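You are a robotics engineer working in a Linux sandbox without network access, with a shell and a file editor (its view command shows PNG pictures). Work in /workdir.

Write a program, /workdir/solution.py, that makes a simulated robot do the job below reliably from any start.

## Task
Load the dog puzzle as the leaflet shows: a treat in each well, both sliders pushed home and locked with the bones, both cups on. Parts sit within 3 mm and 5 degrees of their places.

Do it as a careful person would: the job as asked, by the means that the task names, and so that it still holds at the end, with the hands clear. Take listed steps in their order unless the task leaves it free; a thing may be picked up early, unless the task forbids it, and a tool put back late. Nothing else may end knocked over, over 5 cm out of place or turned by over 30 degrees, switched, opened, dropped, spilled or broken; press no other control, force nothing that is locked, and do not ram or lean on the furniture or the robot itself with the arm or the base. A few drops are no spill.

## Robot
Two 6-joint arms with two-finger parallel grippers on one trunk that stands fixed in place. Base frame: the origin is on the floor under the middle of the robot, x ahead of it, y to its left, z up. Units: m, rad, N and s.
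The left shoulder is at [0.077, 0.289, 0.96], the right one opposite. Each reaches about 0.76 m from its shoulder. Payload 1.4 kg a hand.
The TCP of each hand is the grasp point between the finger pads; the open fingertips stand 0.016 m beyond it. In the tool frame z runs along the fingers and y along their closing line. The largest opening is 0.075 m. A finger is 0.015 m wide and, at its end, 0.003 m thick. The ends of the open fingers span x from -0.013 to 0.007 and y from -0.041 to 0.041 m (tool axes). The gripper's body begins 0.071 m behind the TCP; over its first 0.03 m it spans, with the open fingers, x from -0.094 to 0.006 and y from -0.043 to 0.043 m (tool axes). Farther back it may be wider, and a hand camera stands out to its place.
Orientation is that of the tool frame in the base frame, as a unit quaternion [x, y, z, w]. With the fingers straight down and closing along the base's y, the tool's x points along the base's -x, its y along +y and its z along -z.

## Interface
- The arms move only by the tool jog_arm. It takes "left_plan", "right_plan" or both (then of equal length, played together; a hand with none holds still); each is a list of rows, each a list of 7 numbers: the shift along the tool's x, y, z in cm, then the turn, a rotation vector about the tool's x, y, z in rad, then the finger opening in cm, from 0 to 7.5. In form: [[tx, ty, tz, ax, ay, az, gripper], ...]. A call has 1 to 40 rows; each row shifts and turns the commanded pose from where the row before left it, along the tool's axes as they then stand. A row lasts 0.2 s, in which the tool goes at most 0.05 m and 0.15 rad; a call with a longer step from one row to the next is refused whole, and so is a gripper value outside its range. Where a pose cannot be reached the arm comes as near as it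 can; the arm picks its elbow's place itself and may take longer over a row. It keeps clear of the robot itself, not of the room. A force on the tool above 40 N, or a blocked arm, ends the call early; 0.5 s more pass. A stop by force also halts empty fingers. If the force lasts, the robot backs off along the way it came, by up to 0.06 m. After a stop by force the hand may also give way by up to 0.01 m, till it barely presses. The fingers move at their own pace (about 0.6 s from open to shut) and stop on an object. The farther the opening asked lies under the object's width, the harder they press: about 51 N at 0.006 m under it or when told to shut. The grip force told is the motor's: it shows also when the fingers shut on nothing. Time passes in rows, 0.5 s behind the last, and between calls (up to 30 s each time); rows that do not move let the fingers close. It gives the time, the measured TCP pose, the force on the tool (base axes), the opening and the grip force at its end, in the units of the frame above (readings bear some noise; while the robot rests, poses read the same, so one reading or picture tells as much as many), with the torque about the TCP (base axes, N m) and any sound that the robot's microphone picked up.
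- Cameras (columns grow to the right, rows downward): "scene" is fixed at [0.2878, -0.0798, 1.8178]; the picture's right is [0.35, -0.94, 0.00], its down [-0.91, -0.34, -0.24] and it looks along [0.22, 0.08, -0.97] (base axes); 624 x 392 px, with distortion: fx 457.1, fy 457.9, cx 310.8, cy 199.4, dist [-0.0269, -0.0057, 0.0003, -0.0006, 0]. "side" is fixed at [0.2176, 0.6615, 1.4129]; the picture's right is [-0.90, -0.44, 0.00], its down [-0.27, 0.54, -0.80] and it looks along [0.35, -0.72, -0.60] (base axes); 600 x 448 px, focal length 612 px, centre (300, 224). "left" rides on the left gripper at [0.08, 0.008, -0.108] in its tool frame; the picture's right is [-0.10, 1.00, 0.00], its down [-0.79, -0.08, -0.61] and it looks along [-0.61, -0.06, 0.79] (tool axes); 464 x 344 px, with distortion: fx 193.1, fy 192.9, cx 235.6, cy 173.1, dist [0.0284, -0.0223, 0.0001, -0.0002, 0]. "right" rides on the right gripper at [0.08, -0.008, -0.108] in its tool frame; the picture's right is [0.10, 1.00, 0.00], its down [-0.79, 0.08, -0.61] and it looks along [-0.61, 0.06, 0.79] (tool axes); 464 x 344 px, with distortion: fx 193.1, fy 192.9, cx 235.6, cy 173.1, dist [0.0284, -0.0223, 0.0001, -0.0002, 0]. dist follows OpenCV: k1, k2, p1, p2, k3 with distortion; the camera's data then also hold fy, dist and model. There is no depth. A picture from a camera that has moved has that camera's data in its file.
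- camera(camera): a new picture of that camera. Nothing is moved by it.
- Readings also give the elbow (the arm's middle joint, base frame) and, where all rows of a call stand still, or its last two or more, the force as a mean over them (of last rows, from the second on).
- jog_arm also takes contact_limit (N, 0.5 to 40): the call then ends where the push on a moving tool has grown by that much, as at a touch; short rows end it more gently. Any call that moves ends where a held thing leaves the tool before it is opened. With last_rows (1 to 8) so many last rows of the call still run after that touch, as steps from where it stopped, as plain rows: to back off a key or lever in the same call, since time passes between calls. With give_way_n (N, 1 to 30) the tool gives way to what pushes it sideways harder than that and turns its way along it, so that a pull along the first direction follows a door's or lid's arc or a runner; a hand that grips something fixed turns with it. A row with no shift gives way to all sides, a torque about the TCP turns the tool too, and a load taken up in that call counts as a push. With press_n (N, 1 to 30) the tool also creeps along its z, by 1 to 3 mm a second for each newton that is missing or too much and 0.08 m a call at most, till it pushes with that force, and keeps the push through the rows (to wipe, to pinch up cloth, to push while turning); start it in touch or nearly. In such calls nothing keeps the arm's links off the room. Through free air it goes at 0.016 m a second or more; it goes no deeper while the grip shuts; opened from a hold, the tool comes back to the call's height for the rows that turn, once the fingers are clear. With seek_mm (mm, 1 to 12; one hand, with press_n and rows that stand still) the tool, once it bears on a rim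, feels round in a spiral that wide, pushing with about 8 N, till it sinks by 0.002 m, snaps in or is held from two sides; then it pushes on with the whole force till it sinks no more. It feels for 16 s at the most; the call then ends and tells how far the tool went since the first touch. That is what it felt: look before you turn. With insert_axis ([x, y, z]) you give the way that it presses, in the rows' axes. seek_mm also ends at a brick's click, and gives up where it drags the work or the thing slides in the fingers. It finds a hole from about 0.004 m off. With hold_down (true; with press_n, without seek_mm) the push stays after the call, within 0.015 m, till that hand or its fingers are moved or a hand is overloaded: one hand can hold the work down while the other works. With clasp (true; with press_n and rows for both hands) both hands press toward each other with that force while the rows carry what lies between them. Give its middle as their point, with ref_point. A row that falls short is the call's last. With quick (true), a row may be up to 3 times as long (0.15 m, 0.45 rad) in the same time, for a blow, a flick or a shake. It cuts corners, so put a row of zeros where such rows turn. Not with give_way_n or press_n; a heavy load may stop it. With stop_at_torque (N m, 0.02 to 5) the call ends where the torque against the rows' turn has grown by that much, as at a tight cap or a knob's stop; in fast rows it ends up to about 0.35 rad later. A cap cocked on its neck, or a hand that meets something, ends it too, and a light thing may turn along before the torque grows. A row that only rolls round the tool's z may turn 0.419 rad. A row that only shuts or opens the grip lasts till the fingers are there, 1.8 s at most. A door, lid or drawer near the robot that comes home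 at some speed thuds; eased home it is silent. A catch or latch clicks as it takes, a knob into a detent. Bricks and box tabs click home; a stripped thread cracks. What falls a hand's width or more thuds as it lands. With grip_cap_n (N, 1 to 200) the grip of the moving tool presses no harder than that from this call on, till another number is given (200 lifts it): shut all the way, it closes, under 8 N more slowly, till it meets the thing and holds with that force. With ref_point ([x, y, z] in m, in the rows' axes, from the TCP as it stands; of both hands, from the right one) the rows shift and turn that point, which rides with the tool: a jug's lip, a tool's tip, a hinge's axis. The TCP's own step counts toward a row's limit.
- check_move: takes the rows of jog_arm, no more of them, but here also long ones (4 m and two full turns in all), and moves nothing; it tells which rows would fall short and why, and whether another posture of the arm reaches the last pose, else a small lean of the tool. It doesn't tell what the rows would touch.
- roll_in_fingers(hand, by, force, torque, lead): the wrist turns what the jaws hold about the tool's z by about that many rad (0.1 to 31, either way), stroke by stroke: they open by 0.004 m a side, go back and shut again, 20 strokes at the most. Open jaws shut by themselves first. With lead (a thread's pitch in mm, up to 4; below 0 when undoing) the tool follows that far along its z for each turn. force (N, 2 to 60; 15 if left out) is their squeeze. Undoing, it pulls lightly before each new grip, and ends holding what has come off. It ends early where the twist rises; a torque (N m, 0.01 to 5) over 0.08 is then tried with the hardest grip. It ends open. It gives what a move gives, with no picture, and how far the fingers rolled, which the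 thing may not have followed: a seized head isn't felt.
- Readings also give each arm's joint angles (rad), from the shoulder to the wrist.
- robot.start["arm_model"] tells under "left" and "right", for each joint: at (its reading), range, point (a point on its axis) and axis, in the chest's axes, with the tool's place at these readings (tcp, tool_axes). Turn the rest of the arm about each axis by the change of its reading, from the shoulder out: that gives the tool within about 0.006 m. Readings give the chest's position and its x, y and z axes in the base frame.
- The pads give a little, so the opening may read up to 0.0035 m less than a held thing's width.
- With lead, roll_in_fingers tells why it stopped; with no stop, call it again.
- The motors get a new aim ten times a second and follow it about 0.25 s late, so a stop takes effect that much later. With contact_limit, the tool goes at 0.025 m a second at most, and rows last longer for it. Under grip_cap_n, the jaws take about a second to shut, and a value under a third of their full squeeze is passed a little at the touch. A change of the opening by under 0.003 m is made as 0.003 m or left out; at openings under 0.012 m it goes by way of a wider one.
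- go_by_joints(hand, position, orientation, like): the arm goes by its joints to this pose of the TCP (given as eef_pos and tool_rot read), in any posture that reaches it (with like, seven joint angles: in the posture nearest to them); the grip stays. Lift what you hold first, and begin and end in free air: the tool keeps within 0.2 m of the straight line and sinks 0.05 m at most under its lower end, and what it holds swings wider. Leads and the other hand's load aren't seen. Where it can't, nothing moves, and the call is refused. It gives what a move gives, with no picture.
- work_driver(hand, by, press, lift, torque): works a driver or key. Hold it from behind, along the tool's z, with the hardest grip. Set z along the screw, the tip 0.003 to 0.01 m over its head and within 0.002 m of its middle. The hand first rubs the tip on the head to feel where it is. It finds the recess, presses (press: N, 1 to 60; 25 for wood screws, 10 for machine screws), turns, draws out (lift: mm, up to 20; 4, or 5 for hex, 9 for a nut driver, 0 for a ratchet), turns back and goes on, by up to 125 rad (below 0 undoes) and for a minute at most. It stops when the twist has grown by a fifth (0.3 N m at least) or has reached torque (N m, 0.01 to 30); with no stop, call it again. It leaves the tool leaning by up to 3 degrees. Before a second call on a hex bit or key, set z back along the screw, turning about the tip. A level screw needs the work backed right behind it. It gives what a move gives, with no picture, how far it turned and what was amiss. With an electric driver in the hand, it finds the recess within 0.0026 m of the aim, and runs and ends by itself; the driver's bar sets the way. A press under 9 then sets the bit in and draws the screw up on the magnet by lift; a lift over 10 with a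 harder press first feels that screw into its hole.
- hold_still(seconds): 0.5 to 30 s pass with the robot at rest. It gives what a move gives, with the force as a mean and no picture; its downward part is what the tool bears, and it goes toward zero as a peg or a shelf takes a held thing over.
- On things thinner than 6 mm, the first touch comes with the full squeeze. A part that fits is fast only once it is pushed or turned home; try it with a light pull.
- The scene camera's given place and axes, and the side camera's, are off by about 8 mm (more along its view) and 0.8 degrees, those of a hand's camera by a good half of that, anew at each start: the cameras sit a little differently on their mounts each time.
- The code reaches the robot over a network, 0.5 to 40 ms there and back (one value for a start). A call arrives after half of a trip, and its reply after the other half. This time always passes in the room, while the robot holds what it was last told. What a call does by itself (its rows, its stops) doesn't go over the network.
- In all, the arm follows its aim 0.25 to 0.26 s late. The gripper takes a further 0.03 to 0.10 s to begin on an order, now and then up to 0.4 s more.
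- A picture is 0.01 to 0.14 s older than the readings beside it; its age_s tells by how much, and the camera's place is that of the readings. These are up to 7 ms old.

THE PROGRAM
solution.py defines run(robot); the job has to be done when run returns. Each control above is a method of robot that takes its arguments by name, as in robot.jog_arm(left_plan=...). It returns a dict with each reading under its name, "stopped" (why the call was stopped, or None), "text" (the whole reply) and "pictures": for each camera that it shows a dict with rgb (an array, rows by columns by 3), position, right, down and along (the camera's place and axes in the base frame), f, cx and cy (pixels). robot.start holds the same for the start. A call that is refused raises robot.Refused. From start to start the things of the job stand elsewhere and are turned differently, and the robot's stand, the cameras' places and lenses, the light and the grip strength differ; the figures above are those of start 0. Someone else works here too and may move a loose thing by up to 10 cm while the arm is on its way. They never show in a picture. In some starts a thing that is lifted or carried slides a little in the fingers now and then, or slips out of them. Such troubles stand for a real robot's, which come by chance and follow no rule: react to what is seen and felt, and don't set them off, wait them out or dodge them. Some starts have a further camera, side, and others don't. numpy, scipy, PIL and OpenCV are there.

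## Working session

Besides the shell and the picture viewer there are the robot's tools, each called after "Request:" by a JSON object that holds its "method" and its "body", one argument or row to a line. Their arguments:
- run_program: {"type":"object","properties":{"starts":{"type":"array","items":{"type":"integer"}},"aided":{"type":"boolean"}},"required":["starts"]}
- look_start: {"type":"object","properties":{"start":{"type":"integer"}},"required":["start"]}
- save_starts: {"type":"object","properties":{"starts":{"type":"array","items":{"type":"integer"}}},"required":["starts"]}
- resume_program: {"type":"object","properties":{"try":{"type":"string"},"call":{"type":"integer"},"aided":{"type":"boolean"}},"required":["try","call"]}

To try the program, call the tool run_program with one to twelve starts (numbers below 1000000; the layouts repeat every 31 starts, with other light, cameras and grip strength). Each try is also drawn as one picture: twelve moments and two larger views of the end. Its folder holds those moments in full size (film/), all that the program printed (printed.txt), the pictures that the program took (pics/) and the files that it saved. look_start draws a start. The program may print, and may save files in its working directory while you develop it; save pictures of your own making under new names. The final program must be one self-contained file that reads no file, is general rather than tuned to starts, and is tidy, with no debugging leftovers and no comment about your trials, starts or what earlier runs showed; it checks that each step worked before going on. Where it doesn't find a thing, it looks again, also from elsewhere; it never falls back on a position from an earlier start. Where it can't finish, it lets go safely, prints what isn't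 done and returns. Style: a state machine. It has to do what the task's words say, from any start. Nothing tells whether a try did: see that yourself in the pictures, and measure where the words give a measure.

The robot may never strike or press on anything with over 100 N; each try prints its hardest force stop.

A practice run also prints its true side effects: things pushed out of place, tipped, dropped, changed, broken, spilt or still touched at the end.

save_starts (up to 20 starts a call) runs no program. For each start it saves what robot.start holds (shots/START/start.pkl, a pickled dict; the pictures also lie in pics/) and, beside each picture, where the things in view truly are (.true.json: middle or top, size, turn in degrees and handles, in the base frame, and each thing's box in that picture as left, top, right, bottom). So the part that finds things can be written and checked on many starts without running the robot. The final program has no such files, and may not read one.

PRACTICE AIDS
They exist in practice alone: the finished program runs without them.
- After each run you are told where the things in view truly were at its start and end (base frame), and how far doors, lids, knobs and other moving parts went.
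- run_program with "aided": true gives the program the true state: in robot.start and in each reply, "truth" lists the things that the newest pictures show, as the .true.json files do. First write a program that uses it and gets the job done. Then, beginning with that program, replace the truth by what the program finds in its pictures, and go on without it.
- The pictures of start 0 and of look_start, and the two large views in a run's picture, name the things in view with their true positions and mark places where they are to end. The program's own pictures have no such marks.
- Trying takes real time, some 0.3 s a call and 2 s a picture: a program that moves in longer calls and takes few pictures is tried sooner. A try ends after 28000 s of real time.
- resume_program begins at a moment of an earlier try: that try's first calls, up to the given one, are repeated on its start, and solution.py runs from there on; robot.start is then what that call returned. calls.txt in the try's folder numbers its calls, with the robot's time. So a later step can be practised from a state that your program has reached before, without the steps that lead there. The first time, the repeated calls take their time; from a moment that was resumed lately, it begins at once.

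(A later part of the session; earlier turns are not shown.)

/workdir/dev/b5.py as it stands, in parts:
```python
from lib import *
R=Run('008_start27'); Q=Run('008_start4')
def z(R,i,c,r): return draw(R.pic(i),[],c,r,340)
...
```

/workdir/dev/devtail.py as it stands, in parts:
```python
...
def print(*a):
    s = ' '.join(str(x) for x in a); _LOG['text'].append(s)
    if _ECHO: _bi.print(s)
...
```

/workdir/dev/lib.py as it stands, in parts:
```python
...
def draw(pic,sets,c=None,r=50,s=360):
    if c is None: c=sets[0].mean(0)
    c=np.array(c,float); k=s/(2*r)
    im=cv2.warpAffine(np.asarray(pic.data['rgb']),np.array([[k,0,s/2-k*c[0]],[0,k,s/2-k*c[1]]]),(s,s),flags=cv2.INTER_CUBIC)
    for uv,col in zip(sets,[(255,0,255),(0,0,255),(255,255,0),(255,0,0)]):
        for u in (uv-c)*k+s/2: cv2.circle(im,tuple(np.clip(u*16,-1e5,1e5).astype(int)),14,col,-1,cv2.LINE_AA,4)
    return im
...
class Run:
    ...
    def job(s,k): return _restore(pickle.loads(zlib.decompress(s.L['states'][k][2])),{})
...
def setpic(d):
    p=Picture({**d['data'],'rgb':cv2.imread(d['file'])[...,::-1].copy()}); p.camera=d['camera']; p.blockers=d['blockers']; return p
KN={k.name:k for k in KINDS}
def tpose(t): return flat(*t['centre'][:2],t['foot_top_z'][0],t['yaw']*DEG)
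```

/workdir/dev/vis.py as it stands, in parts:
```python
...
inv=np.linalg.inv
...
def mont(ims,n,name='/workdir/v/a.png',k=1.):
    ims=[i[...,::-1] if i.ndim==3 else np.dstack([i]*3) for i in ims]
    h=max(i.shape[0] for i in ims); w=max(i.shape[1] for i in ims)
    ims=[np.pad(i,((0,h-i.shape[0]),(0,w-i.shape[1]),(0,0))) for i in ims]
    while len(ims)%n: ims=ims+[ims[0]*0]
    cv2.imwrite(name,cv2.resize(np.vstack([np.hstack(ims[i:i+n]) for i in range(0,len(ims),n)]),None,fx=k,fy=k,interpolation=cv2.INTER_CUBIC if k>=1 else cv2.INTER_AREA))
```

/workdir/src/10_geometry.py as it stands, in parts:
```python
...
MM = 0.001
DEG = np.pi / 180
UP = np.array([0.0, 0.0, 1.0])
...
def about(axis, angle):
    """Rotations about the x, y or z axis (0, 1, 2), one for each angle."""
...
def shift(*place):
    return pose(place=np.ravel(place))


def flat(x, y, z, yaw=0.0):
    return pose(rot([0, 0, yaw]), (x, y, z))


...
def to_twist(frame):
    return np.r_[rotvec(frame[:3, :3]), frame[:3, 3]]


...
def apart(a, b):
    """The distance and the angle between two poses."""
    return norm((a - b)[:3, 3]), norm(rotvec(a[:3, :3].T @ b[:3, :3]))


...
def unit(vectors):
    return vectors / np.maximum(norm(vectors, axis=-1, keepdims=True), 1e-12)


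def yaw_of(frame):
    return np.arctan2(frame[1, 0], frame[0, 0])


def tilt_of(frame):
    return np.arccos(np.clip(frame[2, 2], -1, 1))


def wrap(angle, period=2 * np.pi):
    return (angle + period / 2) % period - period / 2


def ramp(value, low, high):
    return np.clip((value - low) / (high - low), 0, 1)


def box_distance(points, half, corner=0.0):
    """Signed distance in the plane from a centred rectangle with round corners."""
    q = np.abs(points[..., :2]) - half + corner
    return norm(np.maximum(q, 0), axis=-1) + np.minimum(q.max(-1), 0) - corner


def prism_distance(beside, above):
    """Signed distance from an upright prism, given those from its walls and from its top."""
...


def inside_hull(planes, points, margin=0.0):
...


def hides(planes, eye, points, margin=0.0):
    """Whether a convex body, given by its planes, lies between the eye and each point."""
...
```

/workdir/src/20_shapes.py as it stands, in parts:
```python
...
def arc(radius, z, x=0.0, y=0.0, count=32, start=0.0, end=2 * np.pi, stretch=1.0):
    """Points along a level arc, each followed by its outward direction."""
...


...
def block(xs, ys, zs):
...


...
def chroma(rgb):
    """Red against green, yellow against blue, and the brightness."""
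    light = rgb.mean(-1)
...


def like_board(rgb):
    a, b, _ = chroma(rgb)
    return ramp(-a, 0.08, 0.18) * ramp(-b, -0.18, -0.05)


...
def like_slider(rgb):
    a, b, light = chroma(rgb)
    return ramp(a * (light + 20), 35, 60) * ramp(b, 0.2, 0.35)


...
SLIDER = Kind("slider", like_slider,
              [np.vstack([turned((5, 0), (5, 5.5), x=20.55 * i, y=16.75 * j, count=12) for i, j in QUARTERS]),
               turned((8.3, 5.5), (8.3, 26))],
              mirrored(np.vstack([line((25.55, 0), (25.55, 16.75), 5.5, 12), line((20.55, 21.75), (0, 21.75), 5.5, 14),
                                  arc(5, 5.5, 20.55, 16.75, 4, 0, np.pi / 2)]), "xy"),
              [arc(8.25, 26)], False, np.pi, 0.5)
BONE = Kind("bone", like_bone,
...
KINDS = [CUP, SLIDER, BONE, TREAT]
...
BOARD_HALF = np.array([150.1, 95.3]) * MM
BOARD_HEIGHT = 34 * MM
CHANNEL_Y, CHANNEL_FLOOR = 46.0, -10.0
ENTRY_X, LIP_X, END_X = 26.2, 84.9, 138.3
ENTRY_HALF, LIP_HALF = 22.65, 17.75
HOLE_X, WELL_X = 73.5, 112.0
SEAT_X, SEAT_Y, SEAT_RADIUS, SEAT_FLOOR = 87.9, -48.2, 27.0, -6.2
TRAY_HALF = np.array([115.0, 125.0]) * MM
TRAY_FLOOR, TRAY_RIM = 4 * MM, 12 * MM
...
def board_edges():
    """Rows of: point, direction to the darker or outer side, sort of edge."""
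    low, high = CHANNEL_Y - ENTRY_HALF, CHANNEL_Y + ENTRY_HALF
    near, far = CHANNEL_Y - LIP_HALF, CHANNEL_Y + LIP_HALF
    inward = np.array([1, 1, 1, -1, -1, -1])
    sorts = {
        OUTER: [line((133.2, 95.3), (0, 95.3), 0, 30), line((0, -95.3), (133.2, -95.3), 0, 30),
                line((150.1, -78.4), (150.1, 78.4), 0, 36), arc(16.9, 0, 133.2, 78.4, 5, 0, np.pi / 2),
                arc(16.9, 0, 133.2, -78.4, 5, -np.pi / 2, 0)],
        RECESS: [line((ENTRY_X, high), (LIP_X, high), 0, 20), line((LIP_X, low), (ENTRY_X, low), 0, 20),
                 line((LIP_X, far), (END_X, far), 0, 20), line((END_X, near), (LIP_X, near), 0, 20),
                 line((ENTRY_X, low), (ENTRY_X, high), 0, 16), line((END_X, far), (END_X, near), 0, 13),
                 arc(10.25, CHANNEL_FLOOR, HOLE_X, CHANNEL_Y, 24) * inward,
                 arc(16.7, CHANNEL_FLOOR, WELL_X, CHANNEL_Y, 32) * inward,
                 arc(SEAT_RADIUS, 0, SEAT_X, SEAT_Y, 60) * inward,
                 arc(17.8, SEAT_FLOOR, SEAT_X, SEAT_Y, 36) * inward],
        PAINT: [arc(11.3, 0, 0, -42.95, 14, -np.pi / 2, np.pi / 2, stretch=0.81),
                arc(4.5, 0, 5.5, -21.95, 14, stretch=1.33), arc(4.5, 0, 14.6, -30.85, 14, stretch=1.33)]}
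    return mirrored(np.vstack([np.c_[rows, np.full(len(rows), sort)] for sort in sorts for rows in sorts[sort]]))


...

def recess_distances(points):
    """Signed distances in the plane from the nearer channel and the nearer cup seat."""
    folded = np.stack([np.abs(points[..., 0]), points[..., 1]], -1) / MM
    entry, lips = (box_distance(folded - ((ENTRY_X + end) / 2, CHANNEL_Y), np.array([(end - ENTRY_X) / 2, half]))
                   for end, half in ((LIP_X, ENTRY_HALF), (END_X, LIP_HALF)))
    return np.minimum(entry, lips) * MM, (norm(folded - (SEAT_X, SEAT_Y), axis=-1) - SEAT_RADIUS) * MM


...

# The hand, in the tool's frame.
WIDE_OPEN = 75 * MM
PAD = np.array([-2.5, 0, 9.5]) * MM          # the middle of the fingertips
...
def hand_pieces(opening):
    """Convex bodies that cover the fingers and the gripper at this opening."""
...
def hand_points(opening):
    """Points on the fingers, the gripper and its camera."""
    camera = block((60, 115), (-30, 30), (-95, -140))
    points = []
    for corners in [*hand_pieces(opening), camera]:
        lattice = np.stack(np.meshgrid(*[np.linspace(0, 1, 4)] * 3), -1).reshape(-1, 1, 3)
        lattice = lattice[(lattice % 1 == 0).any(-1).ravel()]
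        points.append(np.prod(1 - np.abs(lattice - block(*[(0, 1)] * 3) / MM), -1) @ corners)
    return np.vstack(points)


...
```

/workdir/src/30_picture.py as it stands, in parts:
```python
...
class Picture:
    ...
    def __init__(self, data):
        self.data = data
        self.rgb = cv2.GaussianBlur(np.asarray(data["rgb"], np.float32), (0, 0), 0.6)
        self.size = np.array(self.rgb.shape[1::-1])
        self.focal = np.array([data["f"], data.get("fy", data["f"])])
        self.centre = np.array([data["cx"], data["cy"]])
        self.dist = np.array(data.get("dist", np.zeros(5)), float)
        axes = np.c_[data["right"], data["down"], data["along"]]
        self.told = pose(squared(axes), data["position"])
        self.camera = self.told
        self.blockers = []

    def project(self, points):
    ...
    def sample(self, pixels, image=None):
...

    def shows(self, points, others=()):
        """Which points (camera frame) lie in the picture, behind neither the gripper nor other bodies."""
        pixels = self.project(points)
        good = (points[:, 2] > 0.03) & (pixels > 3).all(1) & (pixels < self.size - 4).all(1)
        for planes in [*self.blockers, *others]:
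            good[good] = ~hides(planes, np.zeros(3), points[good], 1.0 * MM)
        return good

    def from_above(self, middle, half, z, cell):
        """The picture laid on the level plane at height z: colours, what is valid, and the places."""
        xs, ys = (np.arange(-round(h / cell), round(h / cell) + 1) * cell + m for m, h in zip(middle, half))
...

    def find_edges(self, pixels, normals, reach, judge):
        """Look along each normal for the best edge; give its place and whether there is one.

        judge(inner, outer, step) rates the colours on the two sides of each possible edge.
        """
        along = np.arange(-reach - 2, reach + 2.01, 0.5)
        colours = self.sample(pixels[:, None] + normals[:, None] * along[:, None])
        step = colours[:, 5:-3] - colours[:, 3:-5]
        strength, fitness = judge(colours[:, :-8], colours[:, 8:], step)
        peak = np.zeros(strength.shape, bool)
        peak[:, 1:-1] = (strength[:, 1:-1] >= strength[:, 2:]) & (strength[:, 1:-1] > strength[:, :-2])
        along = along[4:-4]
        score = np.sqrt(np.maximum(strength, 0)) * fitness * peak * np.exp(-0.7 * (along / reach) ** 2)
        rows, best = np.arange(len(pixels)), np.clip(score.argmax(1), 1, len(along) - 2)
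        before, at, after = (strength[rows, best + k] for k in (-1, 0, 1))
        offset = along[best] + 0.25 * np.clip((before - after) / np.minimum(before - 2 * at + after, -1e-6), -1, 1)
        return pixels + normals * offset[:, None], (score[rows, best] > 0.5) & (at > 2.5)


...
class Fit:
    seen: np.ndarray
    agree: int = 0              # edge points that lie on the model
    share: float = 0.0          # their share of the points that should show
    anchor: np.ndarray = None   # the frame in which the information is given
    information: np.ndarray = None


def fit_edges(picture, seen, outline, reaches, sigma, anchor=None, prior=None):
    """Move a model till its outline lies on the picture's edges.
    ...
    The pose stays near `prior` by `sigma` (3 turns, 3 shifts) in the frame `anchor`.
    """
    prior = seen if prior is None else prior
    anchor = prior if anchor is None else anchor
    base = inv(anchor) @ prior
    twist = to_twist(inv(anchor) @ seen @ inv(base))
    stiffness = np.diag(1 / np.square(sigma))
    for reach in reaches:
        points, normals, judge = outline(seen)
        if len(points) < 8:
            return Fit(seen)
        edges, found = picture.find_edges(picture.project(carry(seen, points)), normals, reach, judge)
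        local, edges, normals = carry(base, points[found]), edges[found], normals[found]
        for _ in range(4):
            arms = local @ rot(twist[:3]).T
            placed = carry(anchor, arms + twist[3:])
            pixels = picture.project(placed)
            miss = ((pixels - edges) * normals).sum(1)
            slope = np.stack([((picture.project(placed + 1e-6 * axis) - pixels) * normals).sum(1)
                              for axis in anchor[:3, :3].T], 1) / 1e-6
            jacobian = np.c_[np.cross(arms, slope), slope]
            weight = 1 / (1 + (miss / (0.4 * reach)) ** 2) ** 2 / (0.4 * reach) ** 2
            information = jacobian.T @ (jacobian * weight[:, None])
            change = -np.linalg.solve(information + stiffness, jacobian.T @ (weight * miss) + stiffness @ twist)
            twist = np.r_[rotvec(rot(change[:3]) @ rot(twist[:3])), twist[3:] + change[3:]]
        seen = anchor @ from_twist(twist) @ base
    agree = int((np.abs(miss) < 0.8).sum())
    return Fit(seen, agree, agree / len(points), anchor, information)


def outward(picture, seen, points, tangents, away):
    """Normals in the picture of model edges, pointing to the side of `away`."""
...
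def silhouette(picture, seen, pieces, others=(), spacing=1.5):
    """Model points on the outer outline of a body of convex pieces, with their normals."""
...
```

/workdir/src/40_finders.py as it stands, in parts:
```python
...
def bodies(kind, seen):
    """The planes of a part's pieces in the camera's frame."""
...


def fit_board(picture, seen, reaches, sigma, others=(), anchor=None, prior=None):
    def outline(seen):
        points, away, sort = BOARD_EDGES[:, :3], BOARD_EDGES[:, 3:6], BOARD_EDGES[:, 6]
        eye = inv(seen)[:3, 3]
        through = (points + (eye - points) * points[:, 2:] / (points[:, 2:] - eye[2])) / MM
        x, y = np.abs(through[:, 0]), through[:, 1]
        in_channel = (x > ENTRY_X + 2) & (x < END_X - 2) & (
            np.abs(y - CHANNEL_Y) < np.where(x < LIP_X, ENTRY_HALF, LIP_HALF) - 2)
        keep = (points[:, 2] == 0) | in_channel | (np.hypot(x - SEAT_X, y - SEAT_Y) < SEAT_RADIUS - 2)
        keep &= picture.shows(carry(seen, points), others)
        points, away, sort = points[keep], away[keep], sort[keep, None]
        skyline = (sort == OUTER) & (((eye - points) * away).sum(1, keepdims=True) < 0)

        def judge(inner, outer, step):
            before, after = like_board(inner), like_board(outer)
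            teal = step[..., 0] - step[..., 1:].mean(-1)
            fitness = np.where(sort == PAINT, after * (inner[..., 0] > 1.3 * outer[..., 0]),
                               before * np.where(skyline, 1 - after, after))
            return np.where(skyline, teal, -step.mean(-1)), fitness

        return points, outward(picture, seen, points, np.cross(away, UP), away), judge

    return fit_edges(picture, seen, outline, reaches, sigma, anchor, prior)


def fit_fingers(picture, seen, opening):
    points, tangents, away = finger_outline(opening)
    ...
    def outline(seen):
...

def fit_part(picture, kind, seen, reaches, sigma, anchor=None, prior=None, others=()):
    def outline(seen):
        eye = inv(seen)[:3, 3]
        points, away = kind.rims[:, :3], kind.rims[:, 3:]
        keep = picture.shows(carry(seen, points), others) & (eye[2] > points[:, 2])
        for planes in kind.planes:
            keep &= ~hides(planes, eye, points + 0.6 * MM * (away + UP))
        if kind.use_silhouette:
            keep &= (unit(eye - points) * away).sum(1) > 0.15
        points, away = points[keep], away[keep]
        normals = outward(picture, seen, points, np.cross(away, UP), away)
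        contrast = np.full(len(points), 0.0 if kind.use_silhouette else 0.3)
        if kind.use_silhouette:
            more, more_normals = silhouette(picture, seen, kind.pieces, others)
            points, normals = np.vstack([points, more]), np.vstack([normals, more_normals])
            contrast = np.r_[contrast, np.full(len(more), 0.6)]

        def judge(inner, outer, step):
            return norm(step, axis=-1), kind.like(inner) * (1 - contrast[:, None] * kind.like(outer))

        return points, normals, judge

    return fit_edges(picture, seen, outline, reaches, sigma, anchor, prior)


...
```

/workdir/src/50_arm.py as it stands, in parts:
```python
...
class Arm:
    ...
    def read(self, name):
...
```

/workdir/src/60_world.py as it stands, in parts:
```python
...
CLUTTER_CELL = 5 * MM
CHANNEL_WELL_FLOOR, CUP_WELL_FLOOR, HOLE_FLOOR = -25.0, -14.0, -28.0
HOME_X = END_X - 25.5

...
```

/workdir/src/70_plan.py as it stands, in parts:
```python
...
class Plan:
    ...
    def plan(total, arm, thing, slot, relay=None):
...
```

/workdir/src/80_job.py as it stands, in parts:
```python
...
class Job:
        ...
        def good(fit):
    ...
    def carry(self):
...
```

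View /workdir/v/a.png

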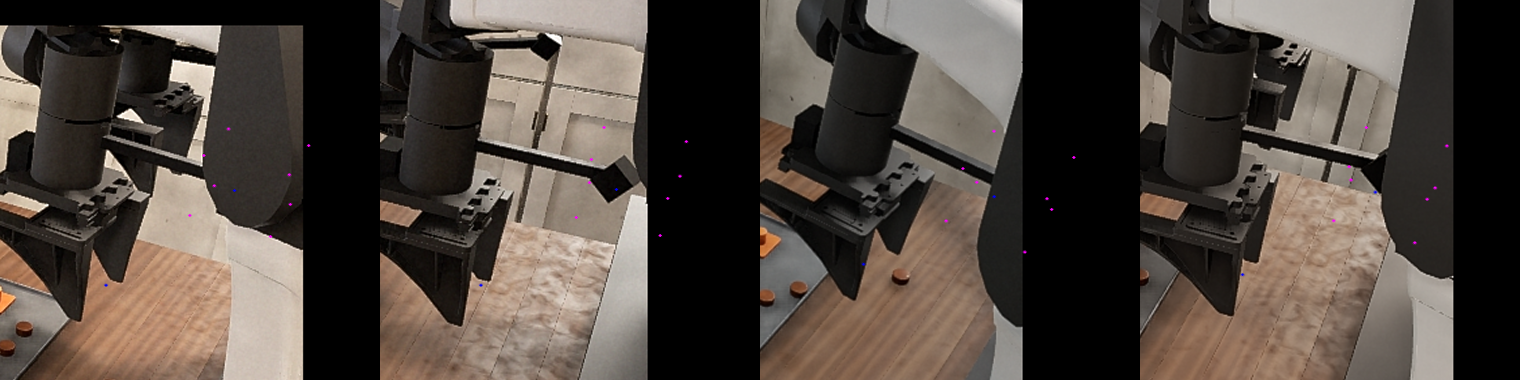

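```bash
cd /workdir && python3 - <<'E'
s=open('src/20_shapes.py').read()
def rep(a,b):
    global s
    assert a in s,a; s=s.replace(a,b)
rep('''    a, b, _ = chroma(rgb)
    return ramp(a, 0.04, 0.14) * ramp(b, -0.05, 0.08)''','''    a, b, light = chroma(rgb)
    shade = 1 - 0.7 * ramp(-light, -45, -15)
    return ramp(a, 0.04 * shade, 0.14 * shade) * ramp(b, -0.05, 0.08 * shade)''')
rep('''HOLE_X, WELL_X = 73.5, 112.0
SEAT_X, SEAT_Y, SEAT_RADIUS, SEAT_FLOOR = 87.9, -48.2, 27.0, -6.2
''','''HOLE_X, HOLE_RADIUS, HOLE_FLOOR = 73.5, 10.25, -25.0
WELL_X, WELL_RADIUS, WELL_FLOOR = 112.0, 16.7, -25.0
SEAT_X, SEAT_Y, SEAT_RADIUS, SEAT_FLOOR = 87.9, -48.2, 27.0, -6.2
CUP_WELL_RADIUS, CUP_WELL_FLOOR = 17.8, -14.0
''')
rep("arc(10.25, CH","arc(HOLE_RADIUS, CH"); rep("arc(16.7, CH","arc(WELL_RADIUS, CH"); rep("arc(17.8, SEAT","arc(CUP_WELL_RADIUS, SEAT")
a=s.index('def recess_distances'); b=s.index('# The hand, in the tool')
s=s[:a]+'''def recesses(points):
    """The board's recesses from the shallowest on, each as its signed distance in the plane and its floor."""
    folded = np.stack([np.abs(points[..., 0]), points[..., 1]], -1) / MM
    entry, lips = (box_distance(folded - ((ENTRY_X + end) / 2, CHANNEL_Y), np.array([(end - ENTRY_X) / 2, half]))
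                   for end, half in ((LIP_X, ENTRY_HALF), (END_X, LIP_HALF)))
    seat, hole, well = (norm(folded - middle, axis=-1)
                        for middle in ((SEAT_X, SEAT_Y), (HOLE_X, CHANNEL_Y), (WELL_X, CHANNEL_Y)))
    rows = [(seat - SEAT_RADIUS, SEAT_FLOOR), (np.minimum(entry, lips), CHANNEL_FLOOR),
            (seat - CUP_WELL_RADIUS, CUP_WELL_FLOOR), (np.minimum(hole - HOLE_RADIUS, well - WELL_RADIUS), WELL_FLOOR)]
    return [(distance * MM, floor * MM) for distance, floor in rows]


def board_height(points, radius=0.0):
    """The height at which a disc would rest at each place."""
    height = np.where(box_distance(points, BOARD_HALF, 17 * MM) > radius, -BOARD_HEIGHT, 0.0)
    for distance, floor in recesses(points):
        height = np.where(distance < -radius, floor, height)
    return height


def board_distance(points):
    beside, z = box_distance(points, BOARD_HALF, 17 * MM), points[..., 2]
    nearest = np.inf
    for distance, floor in recesses(points)[::-1]:
        nearest = np.minimum(nearest, prism_distance(beside, z - floor))
        beside = np.maximum(beside, -distance)
    return np.minimum(nearest, prism_distance(beside, z))


def board_hides(eye, points):
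    hidden = np.zeros(len(points), bool)
    for level in np.array([0, SEAT_FLOOR, CHANNEL_FLOOR]) * MM:
        crossing = points + (eye - points) * (level - points[:, 2:]) / (eye[2] - points[:, 2:])
        hidden |= (points[:, 2] < level - 1 * MM) & (board_height(crossing, 0.7 * MM) >= level)
    return hidden


'''+s[b:]
rep('''    camera = block((60, 115), (-30, 30), (-95, -140))
    points = []
    for corners in [*hand_pieces(opening), camera]:''','''    rod = block((0, 78), (-14, 14), (-108, -124))
    camera = block((-13, 13), (-22, 22), (1, -25)) @ about(1, -37.7 * DEG).T + np.array([80, 0, -108]) * MM
    points = []
    for corners in [*hand_pieces(opening), rod, camera]:''')
open('src/20_shapes.py','w').write(s)

s=open('src/30_picture.py').read()
rep('''        self.blockers = []
''','''        self.blockers = []          # the gripper's pieces, as planes
        self.board = None           # the board's pose, where it may hide things
''')
rep('''            good[good] = ~hides(planes, np.zeros(3), points[good], 1.0 * MM)
''','''            good[good] = ~hides(planes, np.zeros(3), points[good], 1.0 * MM)
        if self.board is not None:
            local = inv(self.board) @ self.camera
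            good[good] = ~board_hides(local[:3, 3], carry(local, points[good]))
''')
rep('''    def find_edges(self''','''    def clarity(self, pixels, normals):
        """How plainly the picture has edges across these normals: near 1 on a real outline, near 0 on a pattern."""
        steps = np.stack([normals, -normals, normals[:, ::-1] * (1, -1), normals[:, ::-1] * (-1, 1)], 1)
        level = np.log(np.maximum(self.sample(pixels[:, None] + steps), 0) + 15)
        across, along = (((level[:, k] - level[:, k + 1]) ** 2).sum(-1) for k in (0, 2))
        return float(np.mean((across - along) / (across + along + 0.12 ** 2)))

    def find_edges(self''')
rep('''    anchor: np.ndarray = None ''','''    clarity: float = 0.0
    anchor: np.ndarray = None ''')
rep('''        edges, found = picture.find_edges(picture.project(carry(seen, points)), normals, reach, judge)
        local, edges, normals = carry(base, points[found]), edges[found], normals[found]
''','''        edges, found = picture.find_edges(picture.project(carry(seen, points)), all_normals, reach, judge)
        local, edges, normals = carry(base, points[found]), edges[found], all_normals[found]
''')
rep("        points, normals, judge = outline(seen)","        points, all_normals, judge = outline(seen)")
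rep('''    return Fit(seen, agree, agree / len(points), anchor, information)''','''    clarity = picture.clarity(picture.project(carry(seen, points)), all_normals)
    return Fit(seen, agree, agree / len(points), clarity, anchor, information)''')
open('src/30_picture.py','w').write(s)

s=open('src/40_finders.py').read()
a=s.index("        through = (points"); b=s.index("        points, away, sort = points[keep]")
s=s[:a]+"        keep = picture.shows(carry(seen, points), others) & ~board_hides(eye, points)\n"+s[b:]
rep('''        points, away = points[keep], away[keep]
        normals = outward''','''        points, away = points[keep], away[keep]
        normals = outward''')
open('src/40_finders.py','w').write(s)
s=open('src/60_world.py').read()
rep("CHANNEL_WELL_FLOOR, CUP_WELL_FLOOR, HOLE_FLOOR = -25.0, -14.0, -28.0\n",""); rep("CHANNEL_WELL_FLOOR","WELL_FLOOR")
open('src/60_world.py','w').write(s)
E
cd dev && cat > d1.py <<'E'
# tracking from a wrong prior, and phantoms
from lib import *
S=pickle.load(open('set.pkl','rb')); rng=np.random.default_rng(0); out={}
for d in S[::2]:
    p=setpic(d); p.board=d['board']
    for t in d['things']:
        K=KN[t['kind']]; P=tpose(t); seen=inv(p.camera)@P
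        if t['tilt'] or round(t['foot_top_z'][0],3) not in (.74,.744) or norm(seen[:3,3])>.28 or seen[2,3]<.05: continue
        others=[pl for u in d['things'] if u is not t for pl in bodies(KN[u['kind']],inv(p.camera)@tpose(u))]
        if p.shows(carry(seen,K.face[:,:3]),others).mean()<.6: continue
        a=rng.uniform(0,7); G=shift(.007*np.cos(a),.007*np.sin(a),0)@P@flat(0,0,0,rng.normal()*.1)
        sig=[.1*DEG,.1*DEG,10*DEG if K.period else 1e-4,8*MM,8*MM,.02*MM]
        for tag,reaches in (('n',(6,4,3,2)),('w',(12,9,6,4,3,2))):
            f=fit_part(p,K,inv(p.camera)@G,reaches,sig,others=others)
            out.setdefault((K.name,tag),[]).append((apart(p.camera@f.seen,P)[0]*1000,f.share,f.clarity,f.agree))
    for k in range(4):
        x=p.camera[:3,3]+.12*unit(p.camera[:3,2]*(1,1,0))+np.r_[rng.normal(size=2)*.06,0]; x[2]=.742
        if box_distance(carry(inv(p.board),x),BOARD_HALF)<.02 or any(norm(x[:2]-t['centre'][:2])<.045 for t in d['things']): continue
        for K in KINDS:
            f=fit_part(p,K,inv(p.camera)@flat(*x),(9,6,4,3,2),[.1*DEG,.1*DEG,10*DEG if K.period else 1e-4,8*MM,8*MM,.02*MM])
            if f.agree>14: out.setdefault((K.name,'false'),[]).append((99,f.share,f.clarity,f.agree))
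for k in sorted(out):
    A=np.array(out[k]); ok=A[:,0]<2.2
    print(k,len(A),'ok',ok.sum(),*(['err',np.median(A[ok,0]).round(1),'share',np.percentile(A[ok,1],[0,10,50]),'clar',np.percentile(A[ok,2],[0,10,50])] if ok.any() else []),*(['| bad share',np.percentile(A[~ok,1],[50,90,100]),'clar',np.percentile(A[~ok,2],[50,90,100])] if (~ok).any() else []))
E
python3 d1.py
```

```text
('bone', 'false') 15 ok 0 | bad share [0.21 0.38 0.48] clar [-0.01  0.1   0.16]
('bone', 'n') 5 ok 0 | bad share [0.31 0.37 0.39] clar [0.06 0.43 0.45]
('bone', 'w') 5 ok 4 err 1.2 share [0.41 0.51 0.79] clar [0.45 0.53 0.74] | bad share [0.37 0.37 0.37] clar [-0.04 -0.04 -0.04]
('cup', 'n') 2 ok 2 err 0.5 share [0.87 0.88 0.91] clar [0.68 0.7  0.75]
('cup', 'w') 2 ok 2 err 0.5 share [0.87 0.88 0.91] clar [0.68 0.7  0.75]
('slider', 'false') 2 ok 0 | bad share [0.15 0.16 0.16] clar [0.11 0.25 0.29]
('slider', 'n') 3 ok 1 err 1.1 share [0.81 0.81 0.81] clar [0.85 0.85 0.85] | bad share [0.52 0.52 0.53] clar [0.36 0.4  0.42]
('slider', 'w') 3 ok 3 err 0.6 share [0.8  0.82 0.88] clar [0.84 0.84 0.85]
('treat', 'false') 46 ok 0 | bad share [0.39 0.59 0.78] clar [0.05 0.13 0.19]
('treat', 'n') 14 ok 4 err 1.4 share [0.81 0.82 0.87] clar [0.68 0.69 0.74] | bad share [0.36 0.59 0.68] clar [0.32 0.45 0.57]
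('treat', 'w') 14 ok 11 err 1.0 share [0.78 0.79 0.87] clar [0.68 0.72 0.82] | bad share [0.68 0.91 0.97] clar [0.57 0.78 0.83]
```

```bash
cd /workdir/dev && cat > d2.py <<'E'
# held fits against the truth
from lib import *
S={(d['run'],d['i']):d for d in pickle.load(open('set.pkl','rb'))}
def zaxis(t,P): return t['tilt']
for name in ('006','008_start27','008_start4'):
    R=Run(name); first={}
    for k,(i,st,_) in enumerate(R.L['states']):
        if st!='carry': continue
        J=R.job(k); 
        if J.held is None: continue
        j=next(x for x in R.idx if x>=i); d=S.get((name,j))
        if d is None: continue
        K=J.plan.thing.kind; p=setpic(d); lens=d['lens']; seen=inv(lens)@J.held; anchor=inv(lens)@shift(PAD)
        sig=[1*DEG,4*DEG,4*DEG if K.period else .5*DEG,2*MM,.7*MM,1.5*MM]
        f=fit_part(p,K,seen,(5,3,2,2),sig,anchor); P=p.camera@f.seen; c=carry(P,[0,0,K.height/2])
        t=min(d['things'],key=lambda t:norm(t['centre']-c)); tw=to_twist(inv(anchor)@f.seen@inv(seen)@anchor)/np.repeat([DEG,MM],3)
        print(name[-2:],j,K.name,f.agree,'%.2f %.2f'%(f.share,f.clarity),tw.round(1),'err',((p.camera@inv(lens))[:3,:3].T@(c-t['centre'])*1000).round(1),'tilt %.1f true %d'%(tilt_of(P)/DEG,t['tilt']),'yaw %.1f'%(wrap(yaw_of(P)-t['yaw']*DEG,np.pi)/DEG) if K.period else '')
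E
python3 d2.py
```

```text
06 38 treat 47 0.96 0.68 [-0.1 -0.8  0.  -1.  -0.3  0.4] err [ 0.2  0.6 -1. ] tilt 0.8 true 1 
06 59 treat 45 0.88 0.77 [ 0.2  1.2  0.  -1.8 -0.6  0.5] err [1.2 0.2 0.1] tilt 2.1 true 1 
27 35 slider 93 0.82 0.67 [-0.9 -3.7  0.4  2.3 -1.3  1.5] err [ 2.8 -1.  -2.1] tilt 4.0 true 1 yaw 0.0
27 47 slider 88 0.80 0.81 [ 0.  -0.2  0.5 -0.8  0.2  2.6] err [ 0.6 -0.3 -0.8] tilt 0.1 true 0 yaw -0.3
27 86 slider 81 0.72 0.68 [-0.1 -1.4 -0.5  1.1 -0.3 -0.4] err [ 2.9 -0.6 -3.4] tilt 0.7 true 0 yaw 0.5
27 104 slider 76 0.74 0.77 [-0.1 -0.8  0.3 -0.9  0.8 -1.3] err [ 2.5  0.8 -2.8] tilt 0.9 true 0 yaw -0.1
27 153 bone 70 0.89 0.66 [ 0.5 -0.3  0.9 -1.8  0.1  2. ] err [ 0.1 -0.6 -0.6] tilt 0.5 true 1 yaw -0.4
27 184 bone 89 0.77 0.47 [ 0.8  0.7  4.8 -2.6 -0.7  3.5] err [ 1.5 -0.3 -1.6] tilt 0.7 true 0 yaw 0.3
27 206 cup 148 0.88 0.69 [-0.3  0.9  0.1 -1.4 -0.2  2. ] err [ 0.3  0.5 -0.1] tilt 1.1 true 0 
27 223 cup 149 0.89 0.71 [ 0.1  0.8 -0.   0.5 -0.1  1.6] err [-0.   0.5 -1.4] tilt 1.1 true 0 
27 235 cup 134 0.92 0.77 [-0.   0.2  0.   0.6  0.2  1.8] err [ 1.  -0.6 -0.8] tilt 0.5 true 0 
t4 35 slider 84 0.76 0.68 [-0.3 -5.9  2.   1.4 -1.1 -1.3] err [ 4.7 -0.4 -3.7] tilt 6.1 true 0 yaw -1.8
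t4 78 slider 84 0.75 0.74 [-0.3 -0.2 -0.3  2.   0.5  0.9] err [ 1.9 -0.1  1.3] tilt 1.7 true 1 yaw 0.1
t4 113 bone 126 0.92 0.75 [ 0.1 -1.1 -0.4 -2.1 -0.4  2.6] err [1.6 1.5 0.4] tilt 1.1 true 1 yaw 0.7
t4 129 bone 62 0.79 0.84 [-0.2 -0.1 -0.5 -0.2  0.1  1.1] err [ 1.6  1.3 -2. ] tilt 0.3 true 0 yaw -0.5
t4 153 bone 121 0.87 0.72 [-0.4  1.4 -1.  -2.4 -0.4  5.2] err [ 1.8  1.6 -0.9] tilt 1.5 true 3 yaw 0.3
t4 170 bone 61 0.81 0.77 [ 0.1 -0.7 -0.  -1.2  0.1  0.4] err [ 2.1 -0.4 -2.2] tilt 0.4 true 1 yaw -0.6
```

```bash
cd /workdir && python3 - <<'E'
s=open('src/20_shapes.py').read()
def rep(a,b):
    global s
    assert a in s,a; s=s.replace(a,b)
rep("    return ramp(a * (light + 20), 35, 60) * ramp(b, 0.2, 0.35)","    return np.maximum(ramp(a * (light + 20), 35, 60), ramp(a, 0.45, 0.65)) * ramp(b, 0.2, 0.35)")
rep("[arc(8.25, 26)], False,","[arc(8.25, 26)], True,")
open('src/20_shapes.py','w').write(s)
s=open('src/40_finders.py').read()
a=s.index("        if kind.use_silhouette:\n            keep"); b=s.index("    return fit_edges(picture, seen, outline, reaches, sigma, anchor, prior)\n\n\ndef match_face")
s=s[:a]+'''        keep &= ~on_outline(picture, seen, kind.pieces, points)
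        points, away = points[keep], away[keep]
        outer_points, outer_normals = silhouette(picture, seen, kind.pieces, others)
        normals = np.vstack([outward(picture, seen, points, np.cross(away, UP), away), outer_normals])
        within = np.arange(len(normals))[:, None] < len(points)

        def judge(inner, outer, step):
            beyond = kind.like(outer)
            return norm(step, axis=-1), kind.like(inner) * np.where(within, 0.4 + 0.6 * beyond, 1 - 0.6 * beyond)

        return np.vstack([points, outer_points]), normals, judge

'''+s[b:]
rep('''def fit_part(''','''def on_outline(picture, seen, pieces, points):
    """Which of a body's points lie on its outer outline."""
    pixels = picture.project(carry(seen, points))
    within = np.zeros(len(points), bool)
    for piece in pieces:
        within |= inside_hull(ConvexHull(picture.project(carry(seen, piece))).equations, pixels, -1.2)
    return ~within


def fit_part(''')
open('src/40_finders.py','w').write(s)
E
cd dev; cat >> d2.py <<'E'
        if K is SLIDER:
            pts=np.vstack([K.rims[::2,:3],silhouette(p,f.seen,K.pieces)[0][::2]]); IM.append(draw(p,[p.project(carry(f.seen,pts))],None,50,260))
mont(IM,6)
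E
sed -i 's/^def zaxis.*/IM=[]/' d2.py; python3 d2.py; python3 d1.py
```

```text
06 38 treat 47 0.96 0.68 [-0.1 -0.7  0.  -0.9 -0.3  0.3] err [ 0.3  0.6 -1. ] tilt 0.8 true 1 
06 59 treat 46 0.90 0.77 [ 0.2  1.2  0.  -1.8 -0.5  0.4] err [1.2 0.2 0.1] tilt 2.1 true 1 
27 35 slider 123 0.77 0.66 [ 0.2 -0.8  0.3 -0.7 -0.6  3.3] err [-0.  -0.4 -0.2] tilt 1.2 true 1 yaw 0.1
27 47 slider 137 0.86 0.79 [ 0.5 -1.4  0.3 -0.8  0.3  2.4] err [ 0.4 -0.2 -1.1] tilt 1.4 true 0 yaw -0.2
27 86 slider 108 0.57 0.70 [ 0.4 -1.7 -0.8  0.2  0.3  0.5] err [ 2.  -0.1 -2.5] tilt 1.0 true 0 yaw 0.7
27 104 slider 127 0.78 0.83 [-0.1 -2.1  0.4 -2.1  0.1  0.5] err [ 1.1  0.1 -1. ] tilt 2.2 true 0 yaw -0.2
27 153 bone 70 0.90 0.68 [ 0.5 -0.2  0.8 -1.8  0.1  2.1] err [ 0.1 -0.6 -0.5] tilt 0.6 true 1 yaw -0.3
27 184 bone 90 0.69 0.48 [ 0.9  0.7  3.7 -2.7 -0.4  3.7] err [ 1.4 -0.1 -1.4] tilt 0.6 true 0 yaw 1.2
27 206 cup 150 0.88 0.68 [-0.4  0.8  0.1 -1.4 -0.3  2. ] err [ 0.3  0.5 -0.1] tilt 1.1 true 0 
27 223 cup 149 0.88 0.70 [ 0.2  0.9 -0.   0.4 -0.1  1.6] err [-0.1  0.5 -1.4] tilt 1.1 true 0 
27 235 cup 146 0.89 0.76 [0.  0.2 0.  0.5 0.2 2. ] err [ 0.9 -0.6 -0.6] tilt 0.5 true 0 
t4 35 slider 146 0.84 0.80 [ 0.4 -1.4  0.9 -2.6 -0.3  1. ] err [ 1.3  0.3 -1.6] tilt 1.5 true 0 yaw -0.9
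t4 78 slider 139 0.89 0.77 [ 0.2 -0.2 -0.2  0.4 -0.  -0.4] err [ 0.3 -0.6 -0. ] tilt 1.2 true 1 yaw 0.1
t4 113 bone 124 0.91 0.75 [ 0.1 -1.2 -0.5 -2.1 -0.4  2.6] err [1.6 1.5 0.4] tilt 1.2 true 1 yaw 0.8
t4 129 bone 66 0.81 0.84 [-0.3  0.  -0.4 -0.1  0.1  1. ] err [ 1.7  1.3 -2. ] tilt 0.2 true 0 yaw -0.6
t4 153 bone 120 0.86 0.72 [-0.4  1.3 -0.9 -2.3 -0.4  5.2] err [ 1.8  1.6 -0.9] tilt 1.4 true 3 yaw 0.3
t4 170 bone 61 0.82 0.78 [ 0.1 -0.6 -0.  -1.3  0.1  0.6] err [ 2.1 -0.4 -2. ] tilt 0.4 true 1 yaw -0.6
('bone', 'false') 16 ok 0 | bad share [0.18 0.4  0.53] clar [-0.01  0.06  0.16]
('bone', 'n') 5 ok 1 err 0.2 share [0.91 0.91 0.91] clar [0.81 0.81 0.81] | bad share [0.31 0.39 0.42] clar [0.03 0.36 0.48]
('bone', 'w') 5 ok 4 err 1.2 share [0.42 0.51 0.78] clar [0.48 0.55 0.75] | bad share [0.33 0.33 0.33] clar [-0.04 -0.04 -0.04]
('cup', 'n') 2 ok 2 err 0.5 share [0.88 0.89 0.9 ] clar [0.69 0.7  0.75]
('cup', 'w') 2 ok 2 err 0.5 share [0.87 0.87 0.9 ] clar [0.69 0.7  0.75]
('slider', 'false') 3 ok 0 | bad share [0.14 0.17 0.17] clar [0.11 0.34 0.4 ]
('slider', 'n') 3 ok 1 err 1.0 share [0.61 0.61 0.61] clar [0.85 0.85 0.85] | bad share [0.47 0.48 0.48] clar [0.49 0.64 0.68]
('slider', 'w') 3 ok 3 err 0.7 share [0.63 0.65 0.7 ] clar [0.83 0.83 0.85]
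('treat', 'false') 44 ok 0 | bad share [0.41 0.56 0.8 ] clar [0.06 0.15 0.19]
('treat', 'n') 14 ok 5 err 1.4 share [0.39 0.56 0.9 ] clar [0.53 0.61 0.76] | bad share [0.35 0.57 0.68] clar [0.36 0.49 0.57]
('treat', 'w') 14 ok 11 err 1.0 share [0.76 0.78 0.9 ] clar [0.72 0.76 0.82] | bad share [0.68 0.85 0.89] clar [0.57 0.79 0.85]
```

View /workdir/v/a.png

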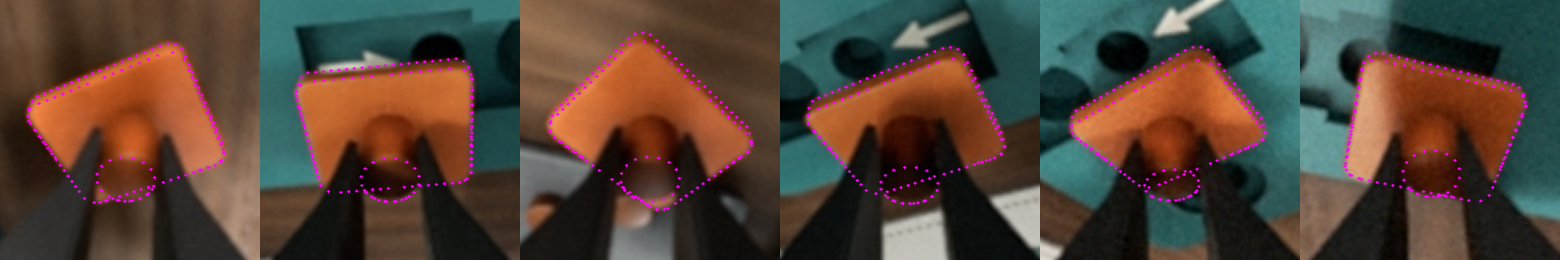

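```bash
cd /workdir; ls; wc -l src/*.py dev/*.py; cat build.sh
```

```text
build.sh
dev
pics
runs
shots
solution.py
src
start0
tab.py
v
   126 src/10_geometry.py
   233 src/20_shapes.py
   161 src/30_picture.py
   136 src/40_finders.py
   250 src/50_arm.py
   143 src/60_world.py
   139 src/70_plan.py
   364 src/80_job.py
    24 dev/a1.py
    17 dev/a2.py
    16 dev/a3.py
    33 dev/a4.py
    30 dev/a5.py
     9 dev/a6.py
    11 dev/a7.py
    54 dev/a8.py
    42 dev/a9.py
     7 dev/b1.py
    13 dev/b2.py
     8 dev/b3.py
    46 dev/b4.py
     7 dev/b5.py
    16 dev/b6.py
    80 dev/ba.py
    59 dev/c1.py
    24 dev/d1.py
    20 dev/d2.py
   112 dev/devtail.py
    26 dev/e1.py
    31 dev/e2.py
    23 dev/e3.py
    33 dev/k1.py
    26 dev/kin.py
    69 dev/lib.py
    19 dev/m1.py
    14 dev/m2.py
    20 dev/mkset.py
    24 dev/p1.py
    18 dev/t1.py
    29 dev/vis.py
    50 dev/xlib.py
  2562 total
#!/bin/sh
# build.sh [dev]
cd /workdir
cat src/*.py > solution.py
[ "$1" = dev ] && cat dev/devtail.py >> solution.py
python3 -m py_compile solution.py; rm -rf __pycache__; wc -l solution.py
```

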